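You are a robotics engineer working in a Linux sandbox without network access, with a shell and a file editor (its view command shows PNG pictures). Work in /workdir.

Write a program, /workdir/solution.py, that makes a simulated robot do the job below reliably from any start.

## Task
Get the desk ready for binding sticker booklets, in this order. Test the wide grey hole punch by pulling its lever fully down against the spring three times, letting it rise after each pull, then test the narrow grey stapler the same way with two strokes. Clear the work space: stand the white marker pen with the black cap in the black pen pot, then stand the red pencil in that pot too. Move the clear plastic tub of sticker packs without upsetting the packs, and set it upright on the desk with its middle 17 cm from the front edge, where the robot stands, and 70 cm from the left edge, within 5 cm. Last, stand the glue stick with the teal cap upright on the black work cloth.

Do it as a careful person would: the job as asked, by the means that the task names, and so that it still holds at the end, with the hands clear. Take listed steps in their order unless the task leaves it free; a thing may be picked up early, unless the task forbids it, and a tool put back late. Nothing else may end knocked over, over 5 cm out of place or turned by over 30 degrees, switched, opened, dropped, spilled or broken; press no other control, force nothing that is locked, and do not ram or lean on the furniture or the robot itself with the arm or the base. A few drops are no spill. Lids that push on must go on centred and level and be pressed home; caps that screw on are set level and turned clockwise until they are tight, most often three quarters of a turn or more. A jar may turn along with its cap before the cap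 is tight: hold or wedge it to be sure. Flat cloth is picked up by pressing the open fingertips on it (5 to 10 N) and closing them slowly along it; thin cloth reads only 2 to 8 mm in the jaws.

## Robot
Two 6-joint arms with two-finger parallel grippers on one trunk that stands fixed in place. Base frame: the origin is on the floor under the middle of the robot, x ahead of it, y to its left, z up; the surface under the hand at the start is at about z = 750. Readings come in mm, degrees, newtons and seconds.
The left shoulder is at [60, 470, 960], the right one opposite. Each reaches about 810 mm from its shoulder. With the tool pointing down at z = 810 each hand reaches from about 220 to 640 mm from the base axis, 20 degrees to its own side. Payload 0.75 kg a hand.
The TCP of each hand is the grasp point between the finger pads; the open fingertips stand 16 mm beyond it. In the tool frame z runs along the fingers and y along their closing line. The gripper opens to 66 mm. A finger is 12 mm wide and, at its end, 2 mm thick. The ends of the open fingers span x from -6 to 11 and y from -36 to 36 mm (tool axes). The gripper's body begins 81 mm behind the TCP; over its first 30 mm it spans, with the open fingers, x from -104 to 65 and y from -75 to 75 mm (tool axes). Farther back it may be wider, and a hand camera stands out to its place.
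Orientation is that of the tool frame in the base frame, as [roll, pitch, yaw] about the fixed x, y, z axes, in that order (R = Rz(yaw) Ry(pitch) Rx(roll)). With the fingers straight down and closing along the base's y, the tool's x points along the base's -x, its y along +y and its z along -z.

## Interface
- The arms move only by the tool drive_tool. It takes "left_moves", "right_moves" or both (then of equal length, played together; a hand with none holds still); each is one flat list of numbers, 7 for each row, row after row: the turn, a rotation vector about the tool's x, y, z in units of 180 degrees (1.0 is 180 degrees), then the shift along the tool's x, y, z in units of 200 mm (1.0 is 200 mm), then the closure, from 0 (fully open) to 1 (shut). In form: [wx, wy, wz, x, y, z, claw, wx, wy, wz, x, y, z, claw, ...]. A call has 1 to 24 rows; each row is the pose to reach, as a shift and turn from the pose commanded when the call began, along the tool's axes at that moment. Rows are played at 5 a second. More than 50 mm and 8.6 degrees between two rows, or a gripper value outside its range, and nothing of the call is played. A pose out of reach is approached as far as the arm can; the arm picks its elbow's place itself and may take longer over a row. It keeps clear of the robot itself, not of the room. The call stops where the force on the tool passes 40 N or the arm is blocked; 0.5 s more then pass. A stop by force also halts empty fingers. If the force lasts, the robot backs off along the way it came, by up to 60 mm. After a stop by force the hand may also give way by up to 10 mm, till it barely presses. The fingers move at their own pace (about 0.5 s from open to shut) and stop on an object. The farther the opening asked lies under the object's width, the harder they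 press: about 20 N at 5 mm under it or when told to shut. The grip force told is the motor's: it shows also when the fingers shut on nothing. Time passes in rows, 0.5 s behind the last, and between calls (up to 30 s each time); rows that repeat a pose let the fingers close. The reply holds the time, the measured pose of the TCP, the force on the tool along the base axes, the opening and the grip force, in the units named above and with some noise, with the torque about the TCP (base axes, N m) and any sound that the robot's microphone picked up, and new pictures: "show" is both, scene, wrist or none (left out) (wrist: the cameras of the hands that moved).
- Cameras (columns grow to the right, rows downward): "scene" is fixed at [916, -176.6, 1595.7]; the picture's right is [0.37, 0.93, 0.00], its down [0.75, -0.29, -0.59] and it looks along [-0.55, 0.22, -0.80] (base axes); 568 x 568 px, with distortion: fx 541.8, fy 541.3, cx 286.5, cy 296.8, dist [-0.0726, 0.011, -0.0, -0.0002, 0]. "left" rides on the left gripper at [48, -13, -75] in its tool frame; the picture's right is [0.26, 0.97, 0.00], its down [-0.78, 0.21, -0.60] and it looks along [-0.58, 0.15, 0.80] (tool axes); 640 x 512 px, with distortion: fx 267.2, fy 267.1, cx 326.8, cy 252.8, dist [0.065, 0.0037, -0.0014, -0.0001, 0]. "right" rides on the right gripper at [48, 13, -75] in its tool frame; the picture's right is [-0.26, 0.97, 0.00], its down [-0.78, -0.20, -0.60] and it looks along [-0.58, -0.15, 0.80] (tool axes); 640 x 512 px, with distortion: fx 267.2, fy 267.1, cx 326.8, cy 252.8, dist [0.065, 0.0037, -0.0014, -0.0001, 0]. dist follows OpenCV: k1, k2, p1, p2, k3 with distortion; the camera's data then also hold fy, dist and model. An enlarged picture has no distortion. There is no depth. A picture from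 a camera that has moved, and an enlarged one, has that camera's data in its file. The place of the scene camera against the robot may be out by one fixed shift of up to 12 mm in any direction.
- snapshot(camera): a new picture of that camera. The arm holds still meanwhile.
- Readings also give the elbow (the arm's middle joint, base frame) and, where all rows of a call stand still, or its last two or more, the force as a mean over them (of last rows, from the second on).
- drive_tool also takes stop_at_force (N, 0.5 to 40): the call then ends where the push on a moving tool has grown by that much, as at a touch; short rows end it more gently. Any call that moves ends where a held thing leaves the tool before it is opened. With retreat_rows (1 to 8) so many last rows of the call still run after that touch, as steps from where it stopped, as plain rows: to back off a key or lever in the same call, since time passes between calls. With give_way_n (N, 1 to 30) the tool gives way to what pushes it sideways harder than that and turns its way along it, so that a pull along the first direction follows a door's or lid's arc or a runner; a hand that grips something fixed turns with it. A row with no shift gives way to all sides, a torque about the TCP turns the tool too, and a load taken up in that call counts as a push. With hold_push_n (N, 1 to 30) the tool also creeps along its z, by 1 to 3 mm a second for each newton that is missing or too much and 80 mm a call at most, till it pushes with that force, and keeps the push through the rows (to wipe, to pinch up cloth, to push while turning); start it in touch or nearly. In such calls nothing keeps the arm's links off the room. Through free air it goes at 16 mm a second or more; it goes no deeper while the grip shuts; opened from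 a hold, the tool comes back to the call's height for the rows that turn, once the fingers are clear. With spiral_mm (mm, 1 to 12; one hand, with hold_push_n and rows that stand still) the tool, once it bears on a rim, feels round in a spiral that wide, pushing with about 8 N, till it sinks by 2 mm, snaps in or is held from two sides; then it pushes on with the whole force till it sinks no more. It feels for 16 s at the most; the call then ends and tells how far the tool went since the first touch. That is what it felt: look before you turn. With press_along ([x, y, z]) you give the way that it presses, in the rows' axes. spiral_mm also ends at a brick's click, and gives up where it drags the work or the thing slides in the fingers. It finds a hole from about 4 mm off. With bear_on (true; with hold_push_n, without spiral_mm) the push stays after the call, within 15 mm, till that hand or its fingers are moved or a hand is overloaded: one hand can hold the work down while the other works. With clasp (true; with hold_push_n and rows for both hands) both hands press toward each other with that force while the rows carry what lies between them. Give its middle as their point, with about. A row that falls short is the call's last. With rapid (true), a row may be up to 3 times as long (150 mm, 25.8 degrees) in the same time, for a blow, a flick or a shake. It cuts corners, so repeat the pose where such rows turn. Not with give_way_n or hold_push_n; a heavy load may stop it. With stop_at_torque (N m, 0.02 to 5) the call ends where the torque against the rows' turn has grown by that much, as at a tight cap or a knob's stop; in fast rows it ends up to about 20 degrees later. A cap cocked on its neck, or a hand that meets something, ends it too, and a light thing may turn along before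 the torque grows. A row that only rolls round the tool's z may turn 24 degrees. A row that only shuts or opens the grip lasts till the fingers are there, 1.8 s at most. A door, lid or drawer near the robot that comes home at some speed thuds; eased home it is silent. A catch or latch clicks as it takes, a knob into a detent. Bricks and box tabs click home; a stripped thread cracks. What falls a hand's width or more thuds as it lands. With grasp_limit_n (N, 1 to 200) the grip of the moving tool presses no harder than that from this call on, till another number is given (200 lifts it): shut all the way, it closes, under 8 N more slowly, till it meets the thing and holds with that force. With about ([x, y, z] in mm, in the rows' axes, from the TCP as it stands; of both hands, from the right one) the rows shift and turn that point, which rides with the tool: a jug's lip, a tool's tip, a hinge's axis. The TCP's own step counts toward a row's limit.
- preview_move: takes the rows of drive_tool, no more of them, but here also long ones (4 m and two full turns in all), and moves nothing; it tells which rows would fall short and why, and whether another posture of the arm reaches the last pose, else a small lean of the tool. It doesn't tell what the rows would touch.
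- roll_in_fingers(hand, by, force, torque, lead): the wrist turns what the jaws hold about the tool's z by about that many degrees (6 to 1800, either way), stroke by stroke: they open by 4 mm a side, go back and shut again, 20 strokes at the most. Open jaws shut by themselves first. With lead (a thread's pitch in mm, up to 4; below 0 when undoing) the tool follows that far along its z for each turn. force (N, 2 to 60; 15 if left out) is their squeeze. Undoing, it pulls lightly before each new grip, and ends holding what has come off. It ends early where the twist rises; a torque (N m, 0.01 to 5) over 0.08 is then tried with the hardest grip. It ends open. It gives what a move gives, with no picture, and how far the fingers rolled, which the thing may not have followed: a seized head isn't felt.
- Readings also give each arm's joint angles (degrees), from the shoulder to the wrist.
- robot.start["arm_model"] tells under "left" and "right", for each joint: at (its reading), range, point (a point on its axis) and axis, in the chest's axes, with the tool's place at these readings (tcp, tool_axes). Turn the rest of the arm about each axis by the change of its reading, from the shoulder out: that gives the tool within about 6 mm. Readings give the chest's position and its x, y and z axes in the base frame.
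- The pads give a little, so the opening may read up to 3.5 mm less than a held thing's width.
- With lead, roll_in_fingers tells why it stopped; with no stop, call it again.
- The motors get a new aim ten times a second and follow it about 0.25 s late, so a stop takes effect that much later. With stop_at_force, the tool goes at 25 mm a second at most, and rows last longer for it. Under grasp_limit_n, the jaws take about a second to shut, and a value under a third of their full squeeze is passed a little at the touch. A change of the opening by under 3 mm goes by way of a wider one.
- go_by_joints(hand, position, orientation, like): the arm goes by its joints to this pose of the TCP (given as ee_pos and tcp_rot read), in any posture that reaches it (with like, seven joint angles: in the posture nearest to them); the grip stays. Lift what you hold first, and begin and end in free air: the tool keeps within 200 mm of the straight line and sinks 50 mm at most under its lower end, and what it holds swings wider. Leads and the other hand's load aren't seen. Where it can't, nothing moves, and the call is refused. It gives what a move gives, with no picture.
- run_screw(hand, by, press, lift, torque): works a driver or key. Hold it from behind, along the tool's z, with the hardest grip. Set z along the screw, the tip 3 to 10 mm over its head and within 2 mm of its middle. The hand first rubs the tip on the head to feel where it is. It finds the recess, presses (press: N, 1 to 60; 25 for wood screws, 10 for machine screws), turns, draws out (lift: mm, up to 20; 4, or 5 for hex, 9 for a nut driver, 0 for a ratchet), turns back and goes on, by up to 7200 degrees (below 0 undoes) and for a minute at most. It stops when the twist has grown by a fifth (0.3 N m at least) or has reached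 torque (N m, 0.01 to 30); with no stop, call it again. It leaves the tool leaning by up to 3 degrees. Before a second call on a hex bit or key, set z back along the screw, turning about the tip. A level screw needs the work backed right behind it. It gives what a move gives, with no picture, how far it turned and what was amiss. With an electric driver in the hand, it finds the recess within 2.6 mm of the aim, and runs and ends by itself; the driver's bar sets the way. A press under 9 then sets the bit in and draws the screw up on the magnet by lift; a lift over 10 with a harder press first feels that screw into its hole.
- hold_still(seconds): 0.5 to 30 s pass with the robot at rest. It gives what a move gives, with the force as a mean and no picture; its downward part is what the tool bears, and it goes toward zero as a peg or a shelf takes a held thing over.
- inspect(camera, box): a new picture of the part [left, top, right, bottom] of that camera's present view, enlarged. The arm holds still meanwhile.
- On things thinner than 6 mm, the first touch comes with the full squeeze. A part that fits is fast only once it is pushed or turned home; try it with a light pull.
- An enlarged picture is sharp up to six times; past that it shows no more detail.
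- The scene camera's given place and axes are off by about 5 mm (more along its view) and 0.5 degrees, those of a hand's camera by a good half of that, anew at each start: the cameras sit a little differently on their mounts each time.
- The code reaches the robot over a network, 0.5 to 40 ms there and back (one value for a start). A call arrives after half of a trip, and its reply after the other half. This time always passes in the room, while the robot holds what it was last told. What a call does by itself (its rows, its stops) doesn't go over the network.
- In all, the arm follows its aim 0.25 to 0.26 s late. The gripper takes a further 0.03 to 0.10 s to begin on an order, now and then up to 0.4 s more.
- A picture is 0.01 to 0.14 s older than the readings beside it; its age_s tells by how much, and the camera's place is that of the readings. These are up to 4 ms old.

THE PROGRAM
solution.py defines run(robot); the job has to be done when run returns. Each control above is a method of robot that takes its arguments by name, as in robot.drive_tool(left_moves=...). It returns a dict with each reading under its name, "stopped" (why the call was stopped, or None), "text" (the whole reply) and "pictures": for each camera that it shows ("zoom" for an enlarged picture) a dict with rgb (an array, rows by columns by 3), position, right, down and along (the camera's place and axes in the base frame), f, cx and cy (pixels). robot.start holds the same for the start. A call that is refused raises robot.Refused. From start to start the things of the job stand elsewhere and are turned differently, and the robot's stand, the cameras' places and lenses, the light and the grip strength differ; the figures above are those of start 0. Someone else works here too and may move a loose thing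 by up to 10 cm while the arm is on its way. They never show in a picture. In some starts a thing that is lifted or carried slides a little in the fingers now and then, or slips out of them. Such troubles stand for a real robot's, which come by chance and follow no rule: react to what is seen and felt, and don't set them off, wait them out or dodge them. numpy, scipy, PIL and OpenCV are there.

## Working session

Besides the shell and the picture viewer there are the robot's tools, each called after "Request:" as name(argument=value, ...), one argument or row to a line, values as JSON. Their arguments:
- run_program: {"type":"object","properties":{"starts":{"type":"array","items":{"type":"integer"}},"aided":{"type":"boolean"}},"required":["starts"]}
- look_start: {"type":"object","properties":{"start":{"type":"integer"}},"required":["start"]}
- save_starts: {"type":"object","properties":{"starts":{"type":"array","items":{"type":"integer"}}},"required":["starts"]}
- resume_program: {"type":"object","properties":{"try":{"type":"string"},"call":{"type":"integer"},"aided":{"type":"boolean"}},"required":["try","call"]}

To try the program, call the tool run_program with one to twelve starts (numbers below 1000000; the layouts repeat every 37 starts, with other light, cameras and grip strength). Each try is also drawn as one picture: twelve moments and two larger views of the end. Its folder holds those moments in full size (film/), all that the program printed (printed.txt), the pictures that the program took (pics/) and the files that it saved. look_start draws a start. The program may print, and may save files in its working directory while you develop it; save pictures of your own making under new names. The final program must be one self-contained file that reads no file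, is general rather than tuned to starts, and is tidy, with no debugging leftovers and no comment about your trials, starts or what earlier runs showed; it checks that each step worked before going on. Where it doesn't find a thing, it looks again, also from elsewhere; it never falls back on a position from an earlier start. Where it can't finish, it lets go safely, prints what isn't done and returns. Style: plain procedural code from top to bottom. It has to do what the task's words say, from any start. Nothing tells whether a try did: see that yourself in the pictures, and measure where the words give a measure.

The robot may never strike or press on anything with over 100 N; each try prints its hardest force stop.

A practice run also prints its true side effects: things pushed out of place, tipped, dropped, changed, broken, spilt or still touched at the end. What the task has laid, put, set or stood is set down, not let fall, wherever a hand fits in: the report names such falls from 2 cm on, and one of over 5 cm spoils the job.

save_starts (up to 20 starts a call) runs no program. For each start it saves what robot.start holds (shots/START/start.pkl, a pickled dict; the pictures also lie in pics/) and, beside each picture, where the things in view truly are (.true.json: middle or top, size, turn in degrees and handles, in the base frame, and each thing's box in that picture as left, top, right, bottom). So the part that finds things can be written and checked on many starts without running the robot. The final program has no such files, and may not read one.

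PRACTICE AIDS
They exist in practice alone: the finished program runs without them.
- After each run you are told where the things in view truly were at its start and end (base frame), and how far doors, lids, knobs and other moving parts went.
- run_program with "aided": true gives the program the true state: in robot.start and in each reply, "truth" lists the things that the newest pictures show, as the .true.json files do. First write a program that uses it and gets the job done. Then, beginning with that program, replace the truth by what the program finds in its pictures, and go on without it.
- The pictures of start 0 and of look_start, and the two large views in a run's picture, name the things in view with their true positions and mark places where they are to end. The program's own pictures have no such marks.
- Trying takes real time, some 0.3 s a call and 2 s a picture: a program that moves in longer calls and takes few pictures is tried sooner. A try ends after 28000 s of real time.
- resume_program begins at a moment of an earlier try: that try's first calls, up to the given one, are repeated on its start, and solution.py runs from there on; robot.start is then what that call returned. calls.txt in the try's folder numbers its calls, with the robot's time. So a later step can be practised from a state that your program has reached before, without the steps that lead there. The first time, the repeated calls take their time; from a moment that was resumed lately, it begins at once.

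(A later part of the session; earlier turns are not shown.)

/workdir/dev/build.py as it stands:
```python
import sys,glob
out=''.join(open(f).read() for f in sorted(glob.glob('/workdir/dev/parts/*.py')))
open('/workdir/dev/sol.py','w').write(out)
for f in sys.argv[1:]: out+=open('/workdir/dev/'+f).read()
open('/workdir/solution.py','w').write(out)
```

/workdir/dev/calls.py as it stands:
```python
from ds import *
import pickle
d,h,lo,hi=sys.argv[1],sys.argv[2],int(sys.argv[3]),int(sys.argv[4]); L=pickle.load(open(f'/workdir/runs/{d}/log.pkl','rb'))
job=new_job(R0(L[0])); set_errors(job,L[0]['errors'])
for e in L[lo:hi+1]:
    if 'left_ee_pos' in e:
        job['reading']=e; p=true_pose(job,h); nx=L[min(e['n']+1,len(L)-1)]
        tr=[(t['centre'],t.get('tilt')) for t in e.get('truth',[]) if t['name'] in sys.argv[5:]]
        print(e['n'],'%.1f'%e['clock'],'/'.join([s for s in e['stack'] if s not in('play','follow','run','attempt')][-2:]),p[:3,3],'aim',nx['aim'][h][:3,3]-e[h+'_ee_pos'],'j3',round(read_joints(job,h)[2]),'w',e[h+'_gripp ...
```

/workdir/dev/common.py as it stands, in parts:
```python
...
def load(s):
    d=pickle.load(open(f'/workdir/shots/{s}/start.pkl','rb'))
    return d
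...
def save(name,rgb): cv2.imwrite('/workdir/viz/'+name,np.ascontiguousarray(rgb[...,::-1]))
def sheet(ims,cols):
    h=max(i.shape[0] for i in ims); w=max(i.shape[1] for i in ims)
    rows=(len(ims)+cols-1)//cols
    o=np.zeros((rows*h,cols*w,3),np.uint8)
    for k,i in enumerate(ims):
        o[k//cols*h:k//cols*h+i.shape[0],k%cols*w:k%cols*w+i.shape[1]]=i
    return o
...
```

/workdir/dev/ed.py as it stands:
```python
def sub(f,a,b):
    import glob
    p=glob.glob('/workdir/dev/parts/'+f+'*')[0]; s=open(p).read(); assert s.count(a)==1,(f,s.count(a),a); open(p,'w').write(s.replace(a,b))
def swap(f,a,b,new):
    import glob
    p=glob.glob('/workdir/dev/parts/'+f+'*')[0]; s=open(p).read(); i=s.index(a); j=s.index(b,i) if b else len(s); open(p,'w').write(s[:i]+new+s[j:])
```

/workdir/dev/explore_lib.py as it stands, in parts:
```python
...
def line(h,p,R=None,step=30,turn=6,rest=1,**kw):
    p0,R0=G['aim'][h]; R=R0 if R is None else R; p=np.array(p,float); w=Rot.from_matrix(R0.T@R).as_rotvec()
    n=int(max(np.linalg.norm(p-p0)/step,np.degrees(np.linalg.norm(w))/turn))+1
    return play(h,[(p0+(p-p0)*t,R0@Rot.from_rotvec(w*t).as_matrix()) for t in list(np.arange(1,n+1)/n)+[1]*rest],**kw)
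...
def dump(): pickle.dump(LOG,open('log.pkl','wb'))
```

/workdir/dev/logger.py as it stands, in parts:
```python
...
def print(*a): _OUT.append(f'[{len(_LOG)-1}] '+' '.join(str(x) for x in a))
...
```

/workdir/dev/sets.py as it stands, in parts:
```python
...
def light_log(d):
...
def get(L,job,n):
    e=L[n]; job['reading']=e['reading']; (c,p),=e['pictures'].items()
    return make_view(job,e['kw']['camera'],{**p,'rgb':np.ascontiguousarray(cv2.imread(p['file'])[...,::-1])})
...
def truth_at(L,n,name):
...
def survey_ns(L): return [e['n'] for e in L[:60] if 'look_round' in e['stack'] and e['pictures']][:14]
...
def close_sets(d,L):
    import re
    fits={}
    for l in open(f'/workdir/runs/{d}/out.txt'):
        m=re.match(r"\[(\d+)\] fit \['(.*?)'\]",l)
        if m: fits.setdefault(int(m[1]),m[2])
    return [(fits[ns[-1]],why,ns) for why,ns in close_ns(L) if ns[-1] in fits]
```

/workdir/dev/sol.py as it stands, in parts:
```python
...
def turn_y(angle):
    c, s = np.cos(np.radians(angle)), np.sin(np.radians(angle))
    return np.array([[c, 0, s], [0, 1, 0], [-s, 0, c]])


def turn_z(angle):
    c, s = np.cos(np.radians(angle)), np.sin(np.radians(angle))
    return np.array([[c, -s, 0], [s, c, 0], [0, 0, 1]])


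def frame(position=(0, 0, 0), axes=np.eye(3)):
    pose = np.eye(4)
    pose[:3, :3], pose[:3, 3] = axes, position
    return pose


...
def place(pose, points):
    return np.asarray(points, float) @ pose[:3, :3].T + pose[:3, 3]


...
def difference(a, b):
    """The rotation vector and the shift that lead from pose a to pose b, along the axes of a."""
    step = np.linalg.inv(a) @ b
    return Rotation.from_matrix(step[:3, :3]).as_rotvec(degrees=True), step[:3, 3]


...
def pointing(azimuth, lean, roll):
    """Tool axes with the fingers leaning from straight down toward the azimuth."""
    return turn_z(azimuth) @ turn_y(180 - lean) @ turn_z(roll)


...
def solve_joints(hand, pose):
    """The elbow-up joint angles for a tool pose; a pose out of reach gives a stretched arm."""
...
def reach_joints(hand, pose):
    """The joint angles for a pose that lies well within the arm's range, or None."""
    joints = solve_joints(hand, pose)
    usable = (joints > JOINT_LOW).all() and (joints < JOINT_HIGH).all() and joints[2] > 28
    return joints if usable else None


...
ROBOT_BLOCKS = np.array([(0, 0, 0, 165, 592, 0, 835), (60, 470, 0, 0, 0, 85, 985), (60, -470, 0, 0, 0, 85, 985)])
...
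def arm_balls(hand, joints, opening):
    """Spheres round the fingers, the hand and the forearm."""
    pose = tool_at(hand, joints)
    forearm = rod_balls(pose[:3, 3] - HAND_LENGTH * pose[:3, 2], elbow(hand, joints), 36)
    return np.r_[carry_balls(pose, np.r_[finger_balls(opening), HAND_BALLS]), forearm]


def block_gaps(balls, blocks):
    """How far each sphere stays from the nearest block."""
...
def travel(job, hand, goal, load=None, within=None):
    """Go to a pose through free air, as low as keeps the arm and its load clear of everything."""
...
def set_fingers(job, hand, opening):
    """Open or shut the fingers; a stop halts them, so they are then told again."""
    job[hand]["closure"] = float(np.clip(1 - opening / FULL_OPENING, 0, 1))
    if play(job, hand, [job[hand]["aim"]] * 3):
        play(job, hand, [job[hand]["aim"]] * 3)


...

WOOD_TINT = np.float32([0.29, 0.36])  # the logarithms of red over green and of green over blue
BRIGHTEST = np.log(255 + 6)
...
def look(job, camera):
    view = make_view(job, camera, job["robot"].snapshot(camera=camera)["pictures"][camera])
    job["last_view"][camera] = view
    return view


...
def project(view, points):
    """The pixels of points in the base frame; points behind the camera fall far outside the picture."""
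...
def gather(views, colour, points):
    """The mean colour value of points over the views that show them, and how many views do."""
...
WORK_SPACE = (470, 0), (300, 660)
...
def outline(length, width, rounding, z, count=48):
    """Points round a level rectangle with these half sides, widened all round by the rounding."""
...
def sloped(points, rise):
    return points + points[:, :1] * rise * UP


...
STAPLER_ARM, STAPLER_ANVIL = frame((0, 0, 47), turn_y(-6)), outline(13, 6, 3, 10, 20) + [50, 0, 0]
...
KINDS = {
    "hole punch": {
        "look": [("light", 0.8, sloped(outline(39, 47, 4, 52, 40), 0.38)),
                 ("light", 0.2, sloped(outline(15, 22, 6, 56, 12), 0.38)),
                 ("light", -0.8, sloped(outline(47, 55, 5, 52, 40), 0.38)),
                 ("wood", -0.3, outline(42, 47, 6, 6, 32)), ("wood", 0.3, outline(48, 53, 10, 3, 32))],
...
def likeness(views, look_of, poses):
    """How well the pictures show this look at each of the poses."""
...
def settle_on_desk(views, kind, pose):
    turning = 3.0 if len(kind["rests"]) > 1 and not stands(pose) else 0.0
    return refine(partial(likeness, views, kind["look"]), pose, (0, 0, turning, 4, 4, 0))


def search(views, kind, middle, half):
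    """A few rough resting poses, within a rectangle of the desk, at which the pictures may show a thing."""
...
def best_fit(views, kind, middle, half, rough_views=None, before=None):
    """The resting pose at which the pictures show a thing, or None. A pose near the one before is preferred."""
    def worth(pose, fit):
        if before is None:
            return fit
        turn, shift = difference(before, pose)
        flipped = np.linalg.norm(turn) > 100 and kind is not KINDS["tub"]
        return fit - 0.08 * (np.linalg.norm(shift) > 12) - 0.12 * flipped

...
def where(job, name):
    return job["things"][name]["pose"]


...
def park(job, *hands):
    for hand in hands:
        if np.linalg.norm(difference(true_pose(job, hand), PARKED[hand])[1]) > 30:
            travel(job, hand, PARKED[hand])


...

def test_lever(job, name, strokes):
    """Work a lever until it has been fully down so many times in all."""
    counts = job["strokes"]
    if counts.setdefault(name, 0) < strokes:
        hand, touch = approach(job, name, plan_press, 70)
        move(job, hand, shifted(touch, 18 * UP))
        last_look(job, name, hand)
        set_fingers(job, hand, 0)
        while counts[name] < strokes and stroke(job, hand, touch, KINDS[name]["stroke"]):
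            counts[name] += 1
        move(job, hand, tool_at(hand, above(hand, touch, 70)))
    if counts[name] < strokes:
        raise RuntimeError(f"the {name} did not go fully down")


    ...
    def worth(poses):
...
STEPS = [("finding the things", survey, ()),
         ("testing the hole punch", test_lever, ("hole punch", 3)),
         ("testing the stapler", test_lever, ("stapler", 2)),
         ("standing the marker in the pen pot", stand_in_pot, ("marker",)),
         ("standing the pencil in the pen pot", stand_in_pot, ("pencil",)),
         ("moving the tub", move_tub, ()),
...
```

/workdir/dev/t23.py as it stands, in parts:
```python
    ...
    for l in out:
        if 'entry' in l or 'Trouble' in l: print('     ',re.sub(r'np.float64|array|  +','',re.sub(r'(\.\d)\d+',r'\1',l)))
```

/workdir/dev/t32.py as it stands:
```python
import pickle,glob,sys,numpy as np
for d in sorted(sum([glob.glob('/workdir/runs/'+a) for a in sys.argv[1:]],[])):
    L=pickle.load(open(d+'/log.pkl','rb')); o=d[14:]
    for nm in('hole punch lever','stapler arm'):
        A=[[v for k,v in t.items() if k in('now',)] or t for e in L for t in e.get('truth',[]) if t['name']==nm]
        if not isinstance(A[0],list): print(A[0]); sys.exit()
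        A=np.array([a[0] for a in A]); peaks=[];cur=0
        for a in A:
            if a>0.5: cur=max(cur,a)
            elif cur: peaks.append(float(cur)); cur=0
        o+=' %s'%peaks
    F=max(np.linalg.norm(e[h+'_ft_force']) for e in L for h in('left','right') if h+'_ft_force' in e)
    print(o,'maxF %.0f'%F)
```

View /workdir/runs/027_start143/film.png

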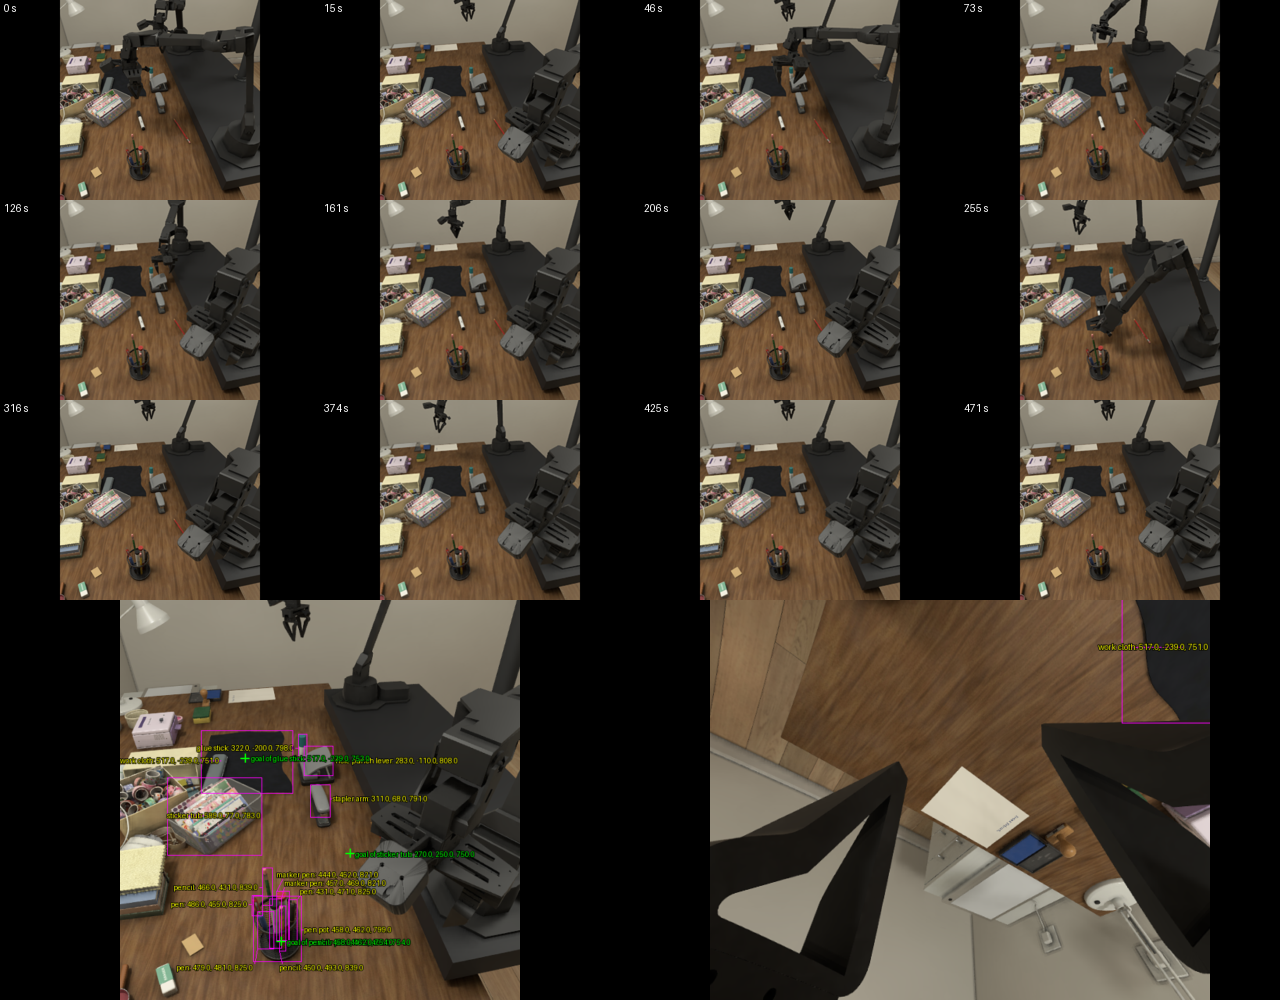

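```bash
cd /workdir/dev; cat > t52.py <<'E'
import glob,re
for d in sorted(glob.glob('/workdir/runs/0[12][0-9]_*')):
    if int(d.split('/')[-1][:3])<23: continue
    try: L=open(d+'/out.txt').read().split('\n')
    except: continue
    y=[re.search(r'\] (-?\d+) \[(.*)\]',l[l.index("']")+3:]).groups() for l in L if "fit ['stapler']" in l]
    P=[(int(l[1:l.index(']')]),float(l.split()[2]),float(l.split()[3])) for l in L if '] press ' in l]
    last=[p for p,q in zip(P,P[1:]+[(0,0,0)]) if q[0]!=p[0]+1]
    print(d[14:],[a for a,b in y],' '.join('%.1f/%d'%p[1:] for p in last))
E
python3 t52.py; cat sets.py | head -40; python3 calls.py 027_start143 left 153 162 pencil | cut -c1-140; ls ../runs/027_start143/pics | head -60 | tr '\n' ' '
```

```text
023_start23 ['90', '90', '88'] 20.9/24 20.6/22 20.8/23 14.7/27 14.4/24
023_start28 ['90', '88', '90'] 19.5/28 19.6/25 19.8/26 15.1/25 15.7/22
023_start30 ['91', '94', '91'] 20.6/24 20.7/25 20.7/23 13.5/23 13.7/22
023_start35 ['90', '93', '93'] 19.3/25 19.2/26 19.3/29 14.0/22 13.9/23
023_start40 ['90', '94', '91'] 20.9/26 21.0/22 20.9/27 16.6/25 16.0/22
023_start54 ['90', '94', '90'] 19.2/23 19.0/22 18.9/22 15.3/22 15.3/23
024_start111 ['-92', '-90', '-88', '-88'] 21.4/25 21.4/28 21.3/25 11.9/25 11.9/27
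024_start112 ['90', '88', '91'] 19.6/23 19.7/24 19.8/24 17.3/22 17.5/24
024_start113 ['92', '93', '92'] 20.1/23 20.0/27 20.2/27 14.2/23 14.3/24
024_start115 ['91', '91', '90'] 18.7/23 18.9/24 19.0/25 14.6/23 14.5/22
024_start116 ['90', '95', '90'] 20.4/25 20.5/25 20.6/24 16.5/26 16.2/24
024_start117 ['91', '94', '89'] 18.6/27 18.6/23 18.7/27 14.1/22 13.9/27
025_start113 ['92', '92', '91'] 19.6/26 19.7/25 19.7/22 14.9/24 14.6/26
025_start116 ['90', '88', '95'] 20.4/25 20.5/24 20.6/22 16.5/27 16.6/24
025_start120 ['91', '94', '91'] 20.7/22 20.9/24 21.0/28 16.5/22 17.0/27
025_start125 ['91', '91', '92'] 21.0/23 21.2/26 21.1/22 14.3/25 14.5/22
025_start133 ['91', '94', '93'] 17.5/24 17.4/22 17.6/22 14.0/24 14.0/22
025_start142 ['90', '94', '90'] 18.8/23 19.1/22 18.9/22 12.9/23 12.8/25
026_start113 [] 
027_start143 ['-93', '-92', '-90'] 20.2/24 20.2/24 20.2/23 9.1/22 9.6/25
027_start145 ['91', '88', '91'] 21.4/23 21.2/23 21.2/22 13.3/23 13.4/24
027_start148 ['91', '94', '93'] 20.2/27 20.3/24 20.2/27 14.6/24 14.7/23
027_start201 ['89', '88', '90'] 20.0/25 19.9/28 19.9/23 14.6/26 14.9/23
027_start252 ['90', '94', '91'] 20.5/25 20.5/22 20.6/23 13.0/22 12.9/23
027_start303 ['90', '88', '91'] 17.9/27 17.7/24 17.7/30 12.4/25 12.6/22
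from ds import *
import glob
def light_log(d):
    L=pickle.load(open(f'/workdir/runs/{d}/log.pkl','rb'))
    files={c:sorted(glob.glob(f'/workdir/runs/{d}/pics/*_{c}.png'),key=lambda f:int(os.path.basename(f).split('_')[0])) for c in('left','right','scene','zoom')}
    for e in L:
        if 'left_ee_pos' in e: last=e
        e['reading']=last
        for c,p in e['pictures'].items(): p['file']=files[c].pop(0)
    job=new_job(R0(L[0])); set_errors(job,L[0]['errors'])
    return L,job
def get(L,job,n):
    e=L[n]; job['reading']=e['reading']; (c,p),=e['pictures'].items()
    return make_view(job,e['kw']['camera'],{**p,'rgb':np.ascontiguousarray(cv2.imread(p['file'])[...,::-1])})
TN={'marker':'marker pen','tub':'sticker tub'}
def truth_at(L,n,name):
    for e in L[n::-1]:
        T=e.get('truth',[])
        for t in T:
            if t['name']==TN.get(name,name) and 'centre' in t:
                if name in('marker','pencil') and t['tilt']>20: continue
                c=np.array(t['centre'])
                if name in('stapler','hole punch'):
                    a=[u for u in T if u['name'] in(name+' arm',name+' lever')]
                    if not a: continue
                    h=heading(np.array(a[0]['handles'][0])-a[0]['pivot']); y=t['yaw']+90*round((h-t['yaw'])/90)
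                    return [frame((*c[:2],DESK),turn_z(y))]
                if name=='glue stick' and t['tilt']<20: return [frame((*c[:2],DESK+48.5),turn_y(-90))]
                z=KINDS[name]['rests'][-1][2,3]
                return [frame((*c[:2],z),turn_z(t['yaw']+k)) for k in(0,180)]
RUNS=[os.path.basename(d) for p in('017','018','019') for d in sorted(glob.glob(f'/workdir/runs/{p}_*')) if os.path.exists(d+'/log.pkl')]
def survey_ns(L): return [e['n'] for e in L[:60] if 'look_round' in e['stack'] and e['pictures']][:14]
def close_ns(L):
    out=[]
    for e in L[:420]:
        if e['call']=='snapshot' and 'close_views' in e['stack']:
            out.append((e['stack'][-3],[e['n']]+([e['n']+1] if L[e['n']+1]['call']=='inspect' else [])))
    return out
def close_sets(d,L):
    import re
154 333.2 park/travel [ 277.8  624.5 1049.4] aim [-0.  -0.5  4.4] j3 110 w 23.7 F [3.4, 2.2, -0.7]  ([241.0, 279.0, 754.0], 0) ([450.0, 493.
155 337.5 park/travel [ 277.7  624.5 1049.6] aim [ 0.1 -0.5  4.2] j3 110 w 23.7 F [3.4, 1.3, -1.2]  ([241.0, 279.0, 754.0], 0) ([450.0, 493.
156 338.8 open_fingers/set_fingers [ 277.6  624.5 1049.7] aim [ 0.2 -0.5  4.1] j3 110 w 66.1 F [0.9, 1.3, -2.2]  ([241.0, 279.0, 754.0], 0) 
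157 342.7 approach/travel [336.7 398.1 933.9] aim [-2.1 -0.9 -6.2] j3 121 w 66.1 F [2.0, 0.5, 6.5]  ([241.0, 279.0, 754.0], 0) ([466.0, 431.
158 346.4 approach/travel [246.  268.1 819.1] aim [-4.3  1.  -4.3] j3 130 w 66.1 F [1.0, -0.6, 6.1]  ([169.0, 233.0, 754.0], 72) ([466.0, 43
161 351.6 park/travel [344.6 427.7 948.7] aim [2.4 1.7 7.7] j3 119 w 66.1 F [0.6, -1.0, -8.2]  ([169.0, 233.0, 754.0], 72) ([466.0, 431.0, 8
162 355.1 park/travel [ 280.4  625.1 1050.8] aim [-0.6 -0.5  7.6] j3 110 w 66.1 F [1.5, 0.9, -6.9]  ([169.0, 233.0, 754.0], 72) ([450.0, 493
000_left.json 000_left.png 000_right.json 000_right.png 000_scene.json 000_scene.png 007_scene.json 007_scene.png 008_scene.json 008_scene.png 012_left.json 012_left.png 014_left.json 014_left.png 017_left.json 017_left.png 019_left.json 019_left.png 022_left.json 022_left.png 024_left.json 024_left.png 027_left.json 027_left.png 033_right.json 033_right.png 035_right.json 035_right.png 038_right.json 038_right.png 040_right.json 040_right.png 043_right.json 043_right.png 045_right.json 045_right.png 049_scene.json 049_scene.png 050_zoom.json 050_zoom.png 054_right.json 054_right.png 055_zoom.json 055_zoom.png 058_right.json 058_right.png 059_zoom.json 059_zoom.png 086_scene.json 086_scene.png 087_zoom.json 087_zoom.png 091_left.json 091_left.png 092_zoom.json 092_zoom.png 094_left.json 094_left.png 095_zoom.json 095_zoom.png 
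```

```bash
cd /workdir/dev; python3 t32.py '024_start111'; cat ds.py | head -30; sed -n 40,70p sets.py; cat > t53.py <<'E'
from sets import *
ims=[]
for d in ['027_start143','024_start111','027_start303','025_start113']:
    L,job=light_log(d); T=truth_at(L,40,'stapler')[0]
    ns=[e['n'] for e in L[:95] if e['pictures'] and 'test_lever' in e['stack']][4:8]
    for n in ns[:4]:
        v=get(L,job,n); px=project(v,place(T,outline(70,20,5,30))); c=px.mean(0); h=max(np.abs(px-c).max()*1.25,20)
        M=np.array([[150/h,0,150-c[0]*150/h],[0,150/h,150-c[1]*150/h]]); im=cv2.warpAffine(v['rgb'][...,::-1],M,(300,300),flags=cv2.INTER_CUBIC).copy()
        p=project(v,place(T,[[40,0,58]]))[0]; cv2.circle(im,np.int32(M@[*p,1]),3,(0,0,255),-1); cv2.putText(im,f'{d[9:]} {n} {v["camera"]}',(3,14),0,.5,(0,255,255),1); ims.append(im)
save('a.png',sheet(ims,4))
E
python3 t53.py
```

```text
024_start111 [16.0, 16.0, 16.0] [9.0, 9.0] maxF 31
from common import *
import time,sys,os
exec(open('/workdir/dev/sol.py').read())
np.set_printoptions(precision=1,suppress=True,linewidth=200)
TRUE=TRACE=lambda *a:None
STARTS=[1,2,5,6,11,18,28,31,32,33]
class R0:
    def __init__(s,e): s.start=e
def all_views(d,errors=None):
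    L=runlog(d); job=new_job(R0(L[0]))
    set_errors(job,L[0]['errors'] if errors is None else errors)
    V=[];T={}
    for e in L:
        if 'left_ee_pos' in e: job['reading']=e
        for t in e.get('truth',[]):
            k=t['name']+('' if t.get('tilt',0)<20 else ' up%d'%round(t['foot_top_z'][1]))+(' m' if t['name']=='pen pot' and 'centre' in t else '')
            T.setdefault(k,t)
        for c,p in e['pictures'].items():
            v=make_view(job,c if c!='zoom' else e['kw']['camera'],p); v['zoom']=c=='zoom'; v['n']=e['n']; V.append(v)
    return job,V,T,L
def errs(job): return np.concatenate([job['scene_error']]+[job[h][k] for h in SIDE for k in('offsets','mount_error','base_error')])
def dataset(s,fresh=False):
    f=f'/workdir/dev/cal_{s}.npy'; d=f'006_start{s}'
    have=os.path.exists(f) and not fresh
    job,V,T,L=all_views(d,np.load(f) if have else np.zeros(36))
    V=[v for v in V if v['n']>0]
    scene=V[0]; views=[v for v in V if v['camera']!='scene']; zooms=[v for v in V if v['zoom']]
    if not have:
        t=time.time(); ok=calibrate(job,scene,views); np.save(f,errs(job)); print(s,ok,'%.0fs'%(time.time()-t),errs(job)[:6],errs(job)[6:21],errs(job)[21:])
        return dataset(s)
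    import re
    fits={}
    for l in open(f'/workdir/runs/{d}/out.txt'):
        m=re.match(r"\[(\d+)\] fit \['(.*?)'\]",l)
        if m: fits.setdefault(int(m[1]),m[2])
    return [(fits[ns[-1]],why,ns) for why,ns in close_ns(L) if ns[-1] in fits]
```

View /workdir/viz/a.png

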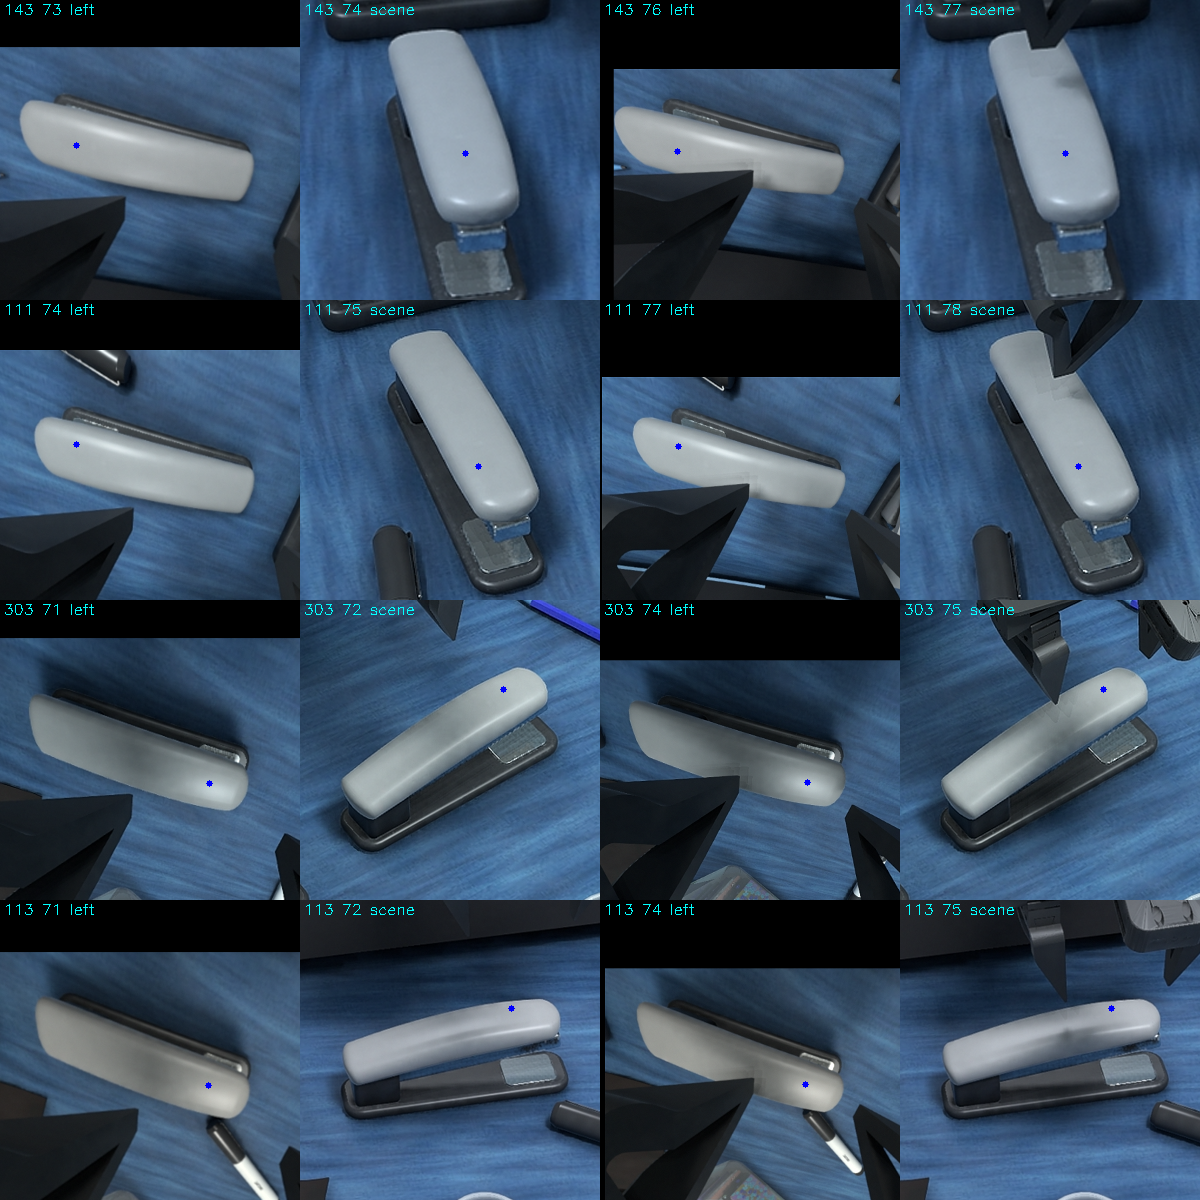

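```bash
cd /workdir/dev; cat common.py | head -30; cat > t54.py <<'E'
from sets import *
import pickle
R=[os.path.basename(d) for p in('017','018','019','023','024','025','027') for d in sorted(glob.glob(f'/workdir/runs/{p}_*')) if os.path.exists(d+'/log.pkl')]
out=[]
def crop(v,T):
    px=project(v,place(T,np.r_[outline(110,50,5,0),outline(110,50,5,80)])); H,W=v['open'].shape
    if (px<-9000).any(): return None
    u0,v0=np.clip(px.min(0),0,[W,H]).astype(int); u1,v1=np.clip(px.max(0),0,[W,H]).astype(int)
    if u1-u0<8 or v1-v0<8: return None
    K=v['lens'].copy(); K[:2,2]-=[u0,v0]
    return {'camera':v['camera'],'eye':v['eye'],'lens':K,'dist':v['dist'],'open':v['open'][v0:v1,u0:u1].copy(),'colours':{c:v['colours'][c][v0:v1,u0:u1].copy() for c in('light','dark','wood','bright')}}
for d in R:
    L,job=light_log(d); T=truth_at(L,60,'stapler')
    if not T: print(d,'no truth'); continue
    T=T[0]; S={'survey':[c for c in (crop(get(L,job,n),T) for n in survey_ns(L)) if c]}
    cs=[c for c in close_sets(d,L) if c[0]=='stapler']
    for k,(n,why,ns) in enumerate(cs[:2]): S[why+str(k)]=[c for c in (crop(get(L,job,n),T) for n in ns) if c]
    out.append((d,T,S))
pickle.dump(out,open('/tmp/stapler.pkl','wb')); print(len(out))
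E
time python3 t54.py; ls -la /tmp/stapler.pkl
```

```text
import pickle, json, numpy as np, cv2
def load(s):
    d=pickle.load(open(f'/workdir/shots/{s}/start.pkl','rb'))
    return d
def truth(s):
    out=[]
    seen=set()
    for c in ['scene','left','right']:
        try: t=json.load(open(f'/workdir/shots/{s}/pics/000_{c}.true.json'))['things']
        except Exception: continue
        for x in t:
            key=(x['name'],tuple(x.get('centre',x.get('top'))))
            if key not in seen:
                seen.add(key); out.append(x)
    return out
def save(name,rgb): cv2.imwrite('/workdir/viz/'+name,np.ascontiguousarray(rgb[...,::-1]))
def sheet(ims,cols):
    h=max(i.shape[0] for i in ims); w=max(i.shape[1] for i in ims)
    rows=(len(ims)+cols-1)//cols
    o=np.zeros((rows*h,cols*w,3),np.uint8)
    for k,i in enumerate(ims):
        o[k//cols*h:k//cols*h+i.shape[0],k%cols*w:k%cols*w+i.shape[1]]=i
    return o
import glob,os
def runlog(d):
    L=pickle.load(open(f'/workdir/runs/{d}/log.pkl','rb'))
    files={c:sorted(glob.glob(f'/workdir/runs/{d}/pics/*_{c}.png'),key=lambda f:int(os.path.basename(f).split('_')[0])) for c in('left','right','scene','zoom')}
    for e in L:
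        for c,p in e['pictures'].items():
            p['file']=files[c].pop(0); p['rgb']=np.ascontiguousarray(cv2.imread(p['file'])[...,::-1])
49
-rw-r--r-- 1 agent agent 192936082 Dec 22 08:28 /tmp/stapler.pkl
real	2m19.114s
user	1m45.815s
sys	0m31.220s
```

```bash
cd /workdir/dev; cat > t55.py <<'E'
from sets import *
D=pickle.load(open('/tmp/stapler.pkl','rb')); K=KINDS['stapler']
xs,zs,ys=np.arange(-95,96,1.),np.arange(0,80,1.),np.arange(-30,31,1.)
A=[];B=[]
for d,T,S in D:
    V=sum(S.values(),[]); P,f=settle_on_desk(V,K,T)
    for v in V:
        if v['open'].shape[0]*v['open'].shape[1]<120*80: continue
        g=np.stack(np.broadcast_arrays(xs[None,:],0*xs[None,:],zs[::-1,None]),-1); a,c=gather([v],'light',place(P,g)); A.append(np.where(c>0,a,np.nan))
        g=np.stack(np.broadcast_arrays(xs[None,:],ys[:,None],0*xs[None,:]+50-8*(xs[None,:]<-30)),-1); a,c=gather([v],'light',place(P,g)); B.append(np.where(c>0,a,np.nan))
print(len(A)); im=np.r_[np.nanmean(A,0),np.nanpercentile(A,15,axis=0),np.nanmean(B,0)]
im=cv2.applyColorMap(np.uint8(cv2.resize(im,None,fx=5,fy=5,interpolation=0)*255),cv2.COLORMAP_JET)
for x in range(-80,81,20): cv2.line(im,((x+95)*5,0),((x+95)*5,2000),(255,255,255),1); cv2.putText(im,str(x),((x+95)*5+2,12),0,.45,(255,255,255),1)
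for k in(0,1):
  for z in range(10,80,10): cv2.line(im,(0,(79-z+80*k)*5),(2000,(79-z+80*k)*5),(255,255,255),1); cv2.putText(im,str(z),(2,(79-z+80*k)*5-2),0,.45,(255,255,255),1)
cv2.imwrite('/workdir/viz/a.png',im)
E
time python3 t55.py
```

```text
635
real	0m37.372s
user	0m35.152s
sys	0m2.388s
```

View /workdir/viz/a.png

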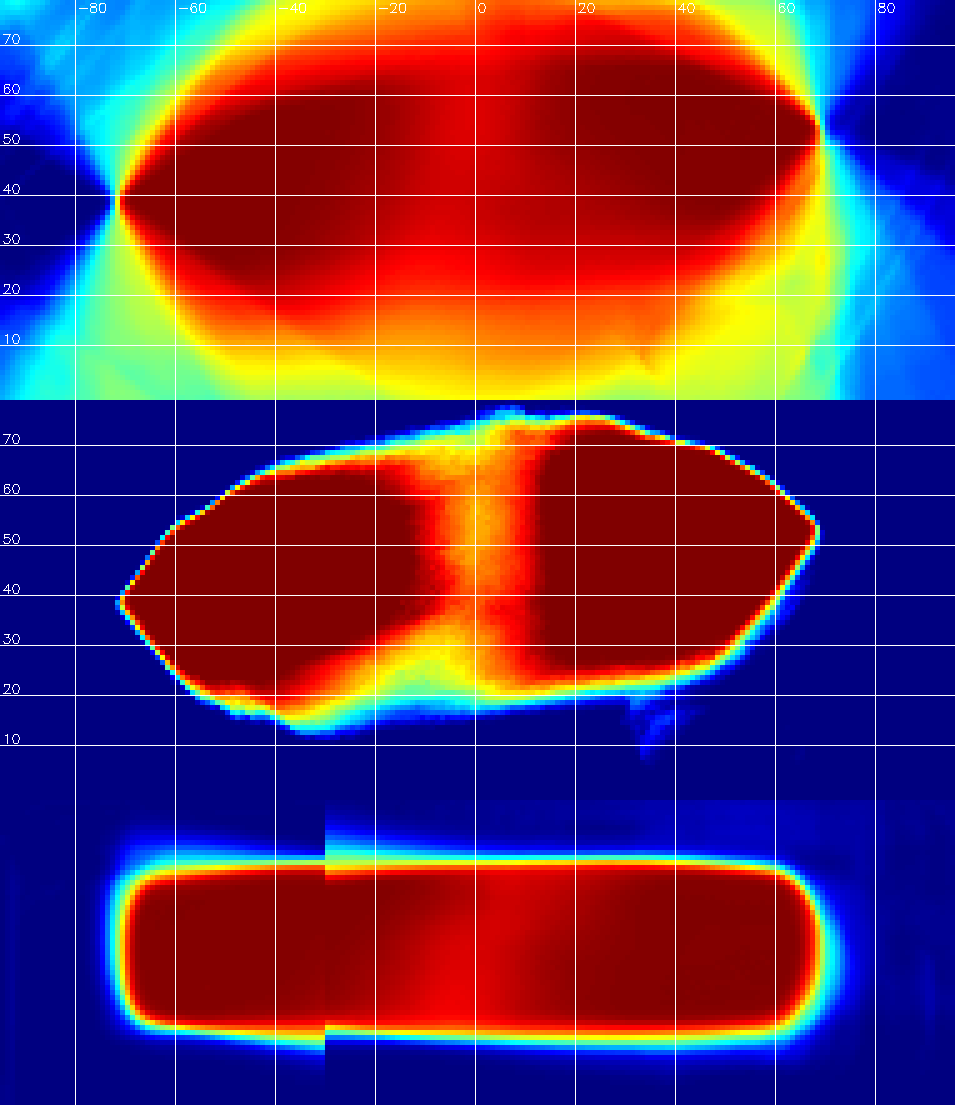

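```bash
cd /workdir/dev; cat > t56.py <<'E'
from sets import *
D=pickle.load(open('/tmp/stapler.pkl','rb')); K=KINDS['stapler']; old=K['look']
def ends(grow): return sloped(np.array([[x,y,46] for x in(-71.5-grow,69+grow) for y in range(-8,9,4)],float),0.1)
def rim(grow): return place(frame((-1,0,0)),sloped(outline(60,7,10+grow,46,60),0.1))
base=[l for l in old if l[0]!='dark']
V={'old':old,'noanvil':base,
 'ends':base[:2]+[('light',0.5,ends(-3)),('light',-0.5,ends(3))]+base[3:],
 'ends2':[('light',0.6,base[0][2]),('light',-0.5,base[1][2]),('light',0.5,ends(-2.5)),('light',-0.5,ends(2.5)),base[2]]+base[3:],
 'rim':[('light',0.5,rim(-4)),('light',-0.5,rim(5)),('light',0.5,ends(-3)),('light',-0.5,ends(3))]+base[3:]}
for n in sys.argv[1:]:
    k={**K,'look':V[n]}; M={}
    for d,T,S in D:
        for s,v in S.items():
            if not v: continue
            P,f=settle_on_desk(v,k,T); Q,g=settle_on_desk(v,k,T@frame(axes=turn_z(180)))
            M.setdefault(s[:4],[]).append((f-g,f,np.linalg.norm(P[:2,3]-T[:2,3]),abs(difference(T,P)[0][2]),d))
    for s,m in M.items():
        m.sort(); print(n,s,len(m),'margin',[(round(x[0],2),x[4][9:]) for x in m[:4]],'med %.2f'%m[len(m)//2][0],'fit min %.2f med %.2f'%(min(x[1] for x in m),np.median([x[1] for x in m])),'err %.1f %.1f'%(max(x[2] for x in m),max(x[3] for x in m)))
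E
(python3 t56.py old noanvil ends > /tmp/a1.txt & python3 t56.py ends2 rim > /tmp/a2.txt; wait); cat /tmp/a1.txt /tmp/a2.txt | sed 's/np.float64//g;s/np.float32//g'
```

```text
old surv 49 margin [((0.05), '28'), ((0.06), '28'), ((0.07), '117'), ((0.09), '201')] med 0.21 fit min 0.89 med 0.97 err 7.7 3.4
old appr 50 margin [((-0.04), '143'), ((-0.01), '112'), ((-0.0), '201'), ((0.01), '111')] med 0.16 fit min 0.83 med 0.94 err 8.6 5.4
old last 48 margin [((-0.23), '112'), ((-0.14), '143'), ((-0.1), '201'), ((-0.03), '111')] med 0.28 fit min 0.67 med 0.99 err 8.6 6.5
noanvil surv 49 margin [((0.05), '143'), ((0.06), '28'), ((0.06), '26'), ((0.06), '117')] med 0.09 fit min 0.86 med 0.90 err 8.1 1.8
noanvil appr 50 margin [((0.01), '28'), ((0.01), '143'), ((0.01), '111'), ((0.01), '28')] med 0.06 fit min 0.81 med 0.87 err 7.9 4.4
noanvil last 48 margin [((-0.05), '112'), ((-0.02), '13'), ((-0.02), '201'), ((-0.02), '143')] med 0.11 fit min 0.54 med 0.88 err 8.4 5.4
ends surv 49 margin [((0.34), '145'), ((0.34), '28'), ((0.35), '113'), ((0.35), '113')] med 0.39 fit min 1.32 med 1.37 err 7.6 1.5
ends appr 50 margin [((0.2), '8'), ((0.22), '145'), ((0.23), '115'), ((0.23), '303')] med 0.32 fit min 1.31 med 1.37 err 7.7 3.7
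ends last 48 margin [((-0.14), '112'), ((-0.0), '145'), ((0.06), '143'), ((0.07), '3')] med 0.36 fit min 0.97 med 1.38 err 7.3 6.9
ends2 surv 49 margin [((0.36), '28'), ((0.36), '28'), ((0.38), '117'), ((0.38), '113')] med 0.42 fit min 0.91 med 0.98 err 7.5 1.5
ends2 appr 50 margin [((0.18), '8'), ((0.24), '112'), ((0.24), '145'), ((0.25), '19')] med 0.32 fit min 0.94 med 1.02 err 7.6 3.5
ends2 last 48 margin [((-0.08), '112'), ((-0.04), '143'), ((0.09), '145'), ((0.11), '8')] med 0.37 fit min 0.75 med 1.03 err 7.3 3.0
rim surv 49 margin [((0.42), '113'), ((0.42), '28'), ((0.42), '113'), ((0.43), '28')] med 0.48 fit min 1.06 med 1.12 err 7.6 1.7
rim appr 50 margin [((0.26), '8'), ((0.29), '19'), ((0.3), '30'), ((0.32), '30')] med 0.39 fit min 1.04 med 1.12 err 9.1 2.3
rim last 48 margin [((0.02), '112'), ((0.02), '145'), ((0.08), '19'), ((0.11), '3')] med 0.42 fit min 0.87 med 1.09 err 7.2 3.7
```

```bash
cd /workdir/dev; cp sol.py sol_old.py; python3 - <<'E'
from ed import sub,swap
sub('50','''STAPLER_ARM, STAPLER_ANVIL = frame((0, 0, 47), turn_y(-6)), outline(13, 6, 3, 10, 20) + [50, 0, 0]
''','''def stapler_ends(beyond):
    return sloped(np.array([[x, y, 46] for x in (-71.5 - beyond, 69 + beyond) for y in range(-8, 9, 4)]), 0.1)


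''')
swap('50','''        "look": [("light", 1.0, place(STAPLER_ARM''','''                 ("wood", -0.3, outline(66, 10, 6, 5, 32))''','''        "look": [("light", 0.5, sloped(outline(59.5, 7, 6, 46, 60), 0.1)), ("light", 0.5, stapler_ends(-3)),
                 ("light", -0.5, sloped(outline(60.5, 7, 15, 46, 60), 0.1)), ("light", -0.5, stapler_ends(3)),
''')
sub('50','''    pose, fit = max(fits, key=lambda found: worth(*found))
''','''    if len(kind["rests"]) > 1:
        pose = max(fits, key=lambda found: found[1])[0]
        fits.append(settle_on_desk(views, kind, frame(pose[:3, 3], turn_z(180) @ pose[:3, :3])))
    pose, fit = max(fits, key=lambda found: worth(*found))
''')
sub('60','abs(reached - full) < 8','abs(reached - full) < 6')
E
python3 build.py logger.py; grep -l close_sets t*.py; cat > t57.py <<'E'
from sets import *
import re
OLD={}; exec(open('sol_old.py').read().split('\n_LOG')[0],OLD); OLD['TRACE']=OLD['TRUE']=lambda *a:None
R=[os.path.basename(d) for p in('017','018','019','023','024','025','027') for d in sorted(glob.glob(f'/workdir/runs/{p}_*')) if os.path.exists(d+'/log.pkl')]
def err(P,T,name):
    if P is None: return 'LOST'
    e=min((abs(difference(t,P)[0][2]) if name not in('pen pot','glue stick') else 0) for t in T+([T[0]@frame(axes=turn_z(180))] if name=='tub' else []))
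    s=np.linalg.norm(P[:2,3]-T[0][:2,3]); return 'ok' if e<8 and s<13 else 'off %d %d'%(s,e)
for d in R[int(sys.argv[1])::2]:
    L,job=light_log(d); V=[get(L,job,n) for n in survey_ns(L)]; o=[]
    for name in ('hole punch','stapler','marker','pencil','glue stick'):
        T=truth_at(L,45,name)
        if not T: continue
        P=best_fit(V,KINDS[name],*WORK_SPACE,V[:1]); r=err(P,T,name)
        if name in('marker','pencil'):
            Q=OLD['best_fit'](V,OLD['KINDS'][name],*WORK_SPACE,V[:1])
            if P is not None and Q is not None and P[:3,0]@Q[:3,0]<0: r+=' flipped vs old %.2f %.2f'%tuple(likeness(V,KINDS[name]['look'],np.array([P,Q])))
        if r!='ok': o.append((name,r))
        if name=='stapler' and P is not None:
            Q,f=settle_on_desk(V[:1],KINDS[name],P)
            if f<.75: o.append(('scene fit',round(float(f),2)))
    print(d,o,flush=True)
E
(timeout 570 python3 t57.py 0 > /tmp/a1.txt 2>&1 & timeout 570 python3 t57.py 1 > /tmp/a2.txt 2>&1; wait); cat /tmp/a1.txt /tmp/a2.txt | grep -v '\[\]'; cat /tmp/a1.txt /tmp/a2.txt | wc -l
```

```text
t42.py
t43.py
t47.py
t49.py
t54.py
019_start33 [('pencil', 'LOST')]
46
```

```bash
cd /workdir/dev; cat > res.py <<'E'

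def explore(job):
    robot=job['robot']; park(job,'right'); hand='left'
    travel(job,hand,frame((330,250,1000),pointing(0,0,0))); out=[]
    for opening in (0,28):
      set_fingers(job,hand,opening)
      for y in (230,400):
        for az,lean,roll in [(180,l,r) for l in (0,15,30,45,60) for r in (0,90,180)]+[(a,l,r) for a in(135,225) for l in(30,45,60) for r in(0,90,180)]:
            axes=pointing(az,lean,roll); xs=np.arange(215,122,-4)
            poses=[frame(np.array([x,y,752.])-axes@[2.5,0,16],axes) for x in xs]
            ok=[reach_joints(hand,p) is not None for p in poses]
            if not any(ok): continue
            rows=[]
            for p in poses:
                t,s=difference(job[hand]['aim'],p); rows+=[*(t/180),*(s/200),job[hand]['closure']]
            try: txt=robot.preview_move(left_moves=[float(v) for v in rows])['text']
            except Exception as e: txt='REFUSED '+str(e)
            gaps=[block_gaps(arm_balls(hand,solve_joints(hand,p),opening),ROBOT_BLOCKS).min() for p in poses]
            out.append((opening,y,az,lean,roll,xs,ok,gaps,txt))
    __import__('pickle').dump(out,open('prev.pkl','wb'))
    travel(job,hand,frame((300,330,860),pointing(180,40,0))); set_fingers(job,hand,66); look(job,hand)
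STEPS[:]=[('x',explore,())]
ATTEMPTS=1
def refresh(job): job['keep_out']=[]
E
python3 build.py res.py logger.py; cat logger.py | head -60
```

```text
import pickle as _pickle, time as _time, traceback as _tb
_LOG=[]; _JOB={}
class _Robot:
    def __init__(s,r):
        s.r=r; s.start=r.start; s.Refused=r.Refused; s.note('start',{},r.start)
    def note(s,name,kw,r):
        d={k:v for k,v in r.items() if k!='pictures'}; d['pictures']={c:{k:v for k,v in p.items() if k!='rgb'} for c,p in r.get('pictures',{}).items()}
        d['call']=name; d['kw']=kw; d['n']=len(_LOG); d['stack']=[f.name for f in _tb.extract_stack()[:-2]][-7:]
        if 'job' in _JOB:
            j=_JOB['job']; d['aim']={h:j[h]['aim'].copy() for h in SIDE}
        _LOG.append(d)
    def __getattr__(s,name):
        def f(**kw):
            r=getattr(s.r,name)(**kw); s.note(name,kw,r); return r
        return f
_print=print; _OUT=[]
def print(*a): _OUT.append(f'[{len(_LOG)-1}] '+' '.join(str(x) for x in a))
TRACE=print
def TRUE(job,*names):
    T=[e for e in _LOG if 'truth' in e]
    for t in (T[-1]['truth'] if T else []):
        if t['name'] in(names or ('marker pen','pencil')): print('   TRUE',t['name'],t.get('centre',t.get('top')),'yaw',t.get('yaw',''),'tilt',t.get('tilt',''),t.get('foot_top_z',''))
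np.set_printoptions(precision=1,suppress=True,linewidth=200)
_new_job=new_job
def new_job(robot):
    _JOB['job']=_new_job(robot); return _JOB['job']
_run=run
def run(robot):
    try: _run(_Robot(robot))
    except Exception: print(_tb.format_exc()); _print('CRASH')
    finally:
        j=_JOB['job']; _LOG[0]['errors']=np.concatenate([j['scene_error']]+[j[h][k] for h in SIDE for k in('offsets','mount_error','base_error')])
        _pickle.dump(_LOG,open('log.pkl','wb')); open('out.txt','w').write('\n'.join(_OUT)+'\n')
```

Request:
run_program(
  starts=[143],
  aided=true,
)

```text
start 143: the program ran to its end; ended at 50 s after 127 calls; force stops 0; side effects: none; picture: runs/028_start143/film.png
truly, at the start (base frame, mm): hole punch lever middle [280.0, -110.0, 808.0], turned to -0.0 degrees (shut 0.0, open 16.0); stapler arm middle [310.0, 69.0, 791.0], turned to -0.0 degrees (shut 0.0, open 9.0); marker pen middle [428.0, 179.0, 759.0], turned -83.0 degrees; pen pot top [458.0, 462.0, 754.0], turned 43.0 degrees; pencil middle [241.0, 279.0, 754.0], turned -78.0 degrees; sticker tub middle [589.0, 77.0, 783.0], turned -135.0 degrees; desk front strip top [225.0, 50.0, 750.0], turned -90.0 degrees; glue stick middle [322.0, -200.0, 798.0], turned 62.0 degrees; work cloth middle [517.0, -239.0, 751.0]; pencil middle [466.0, 431.0, 839.0], turned 105.0 degrees; pen middle [486.0, 455.0, 825.0], turned 163.0 degrees; marker pen middle [444.0, 452.0, 821.0], turned 150.0 degrees; pen middle [431.0, 471.0, 825.0], turned -21.0 degrees; pencil middle [450.0, 493.0, 839.0], turned -76.0 degrees; pen middle [479.0, 481.0, 825.0], turned -135.0 degrees; pen pot middle [458.0, 462.0, 799.0], turned 43.0 degrees
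truly, at the end (base frame, mm): hole punch lever middle [280.0, -110.0, 808.0], turned to -0.0 degrees (shut 0.0, open 16.0); stapler arm middle [310.0, 69.0, 791.0], turned to -0.0 degrees (shut 0.0, open 9.0); marker pen middle [428.0, 179.0, 759.0], turned -83.0 degrees; pen pot top [458.0, 462.0, 754.0], turned 43.0 degrees; pencil middle [241.0, 279.0, 754.0], turned -78.0 degrees; sticker tub middle [589.0, 77.0, 783.0], turned -135.0 degrees; desk front strip top [225.0, 50.0, 750.0], turned -90.0 degrees; glue stick middle [322.0, -200.0, 798.0], turned 62.0 degrees; work cloth middle [517.0, -239.0, 751.0]; pencil middle [450.0, 493.0, 839.0], turned -76.0 degrees; pen middle [431.0, 471.0, 825.0], turned -21.0 degrees; pen middle [479.0, 481.0, 825.0], turned -135.0 degrees; marker pen middle [444.0, 452.0, 821.0], turned 150.0 degrees; pencil middle [466.0, 431.0, 839.0], turned 105.0 degrees; pen middle [486.0, 455.0, 825.0], turned 163.0 degrees; pen pot middle [458.0, 462.0, 799.0], turned 43.0 degrees
truly, parts that move: hole punch lever turns from 0 (shut) to 16 (open) degrees: -0 at the start, -0 to -0 on the way, -0 at the end; stapler arm turns from 0 (shut) to 9 (open) degrees: -0 at the start, -0 to -0 on the way, -0 at the end
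```

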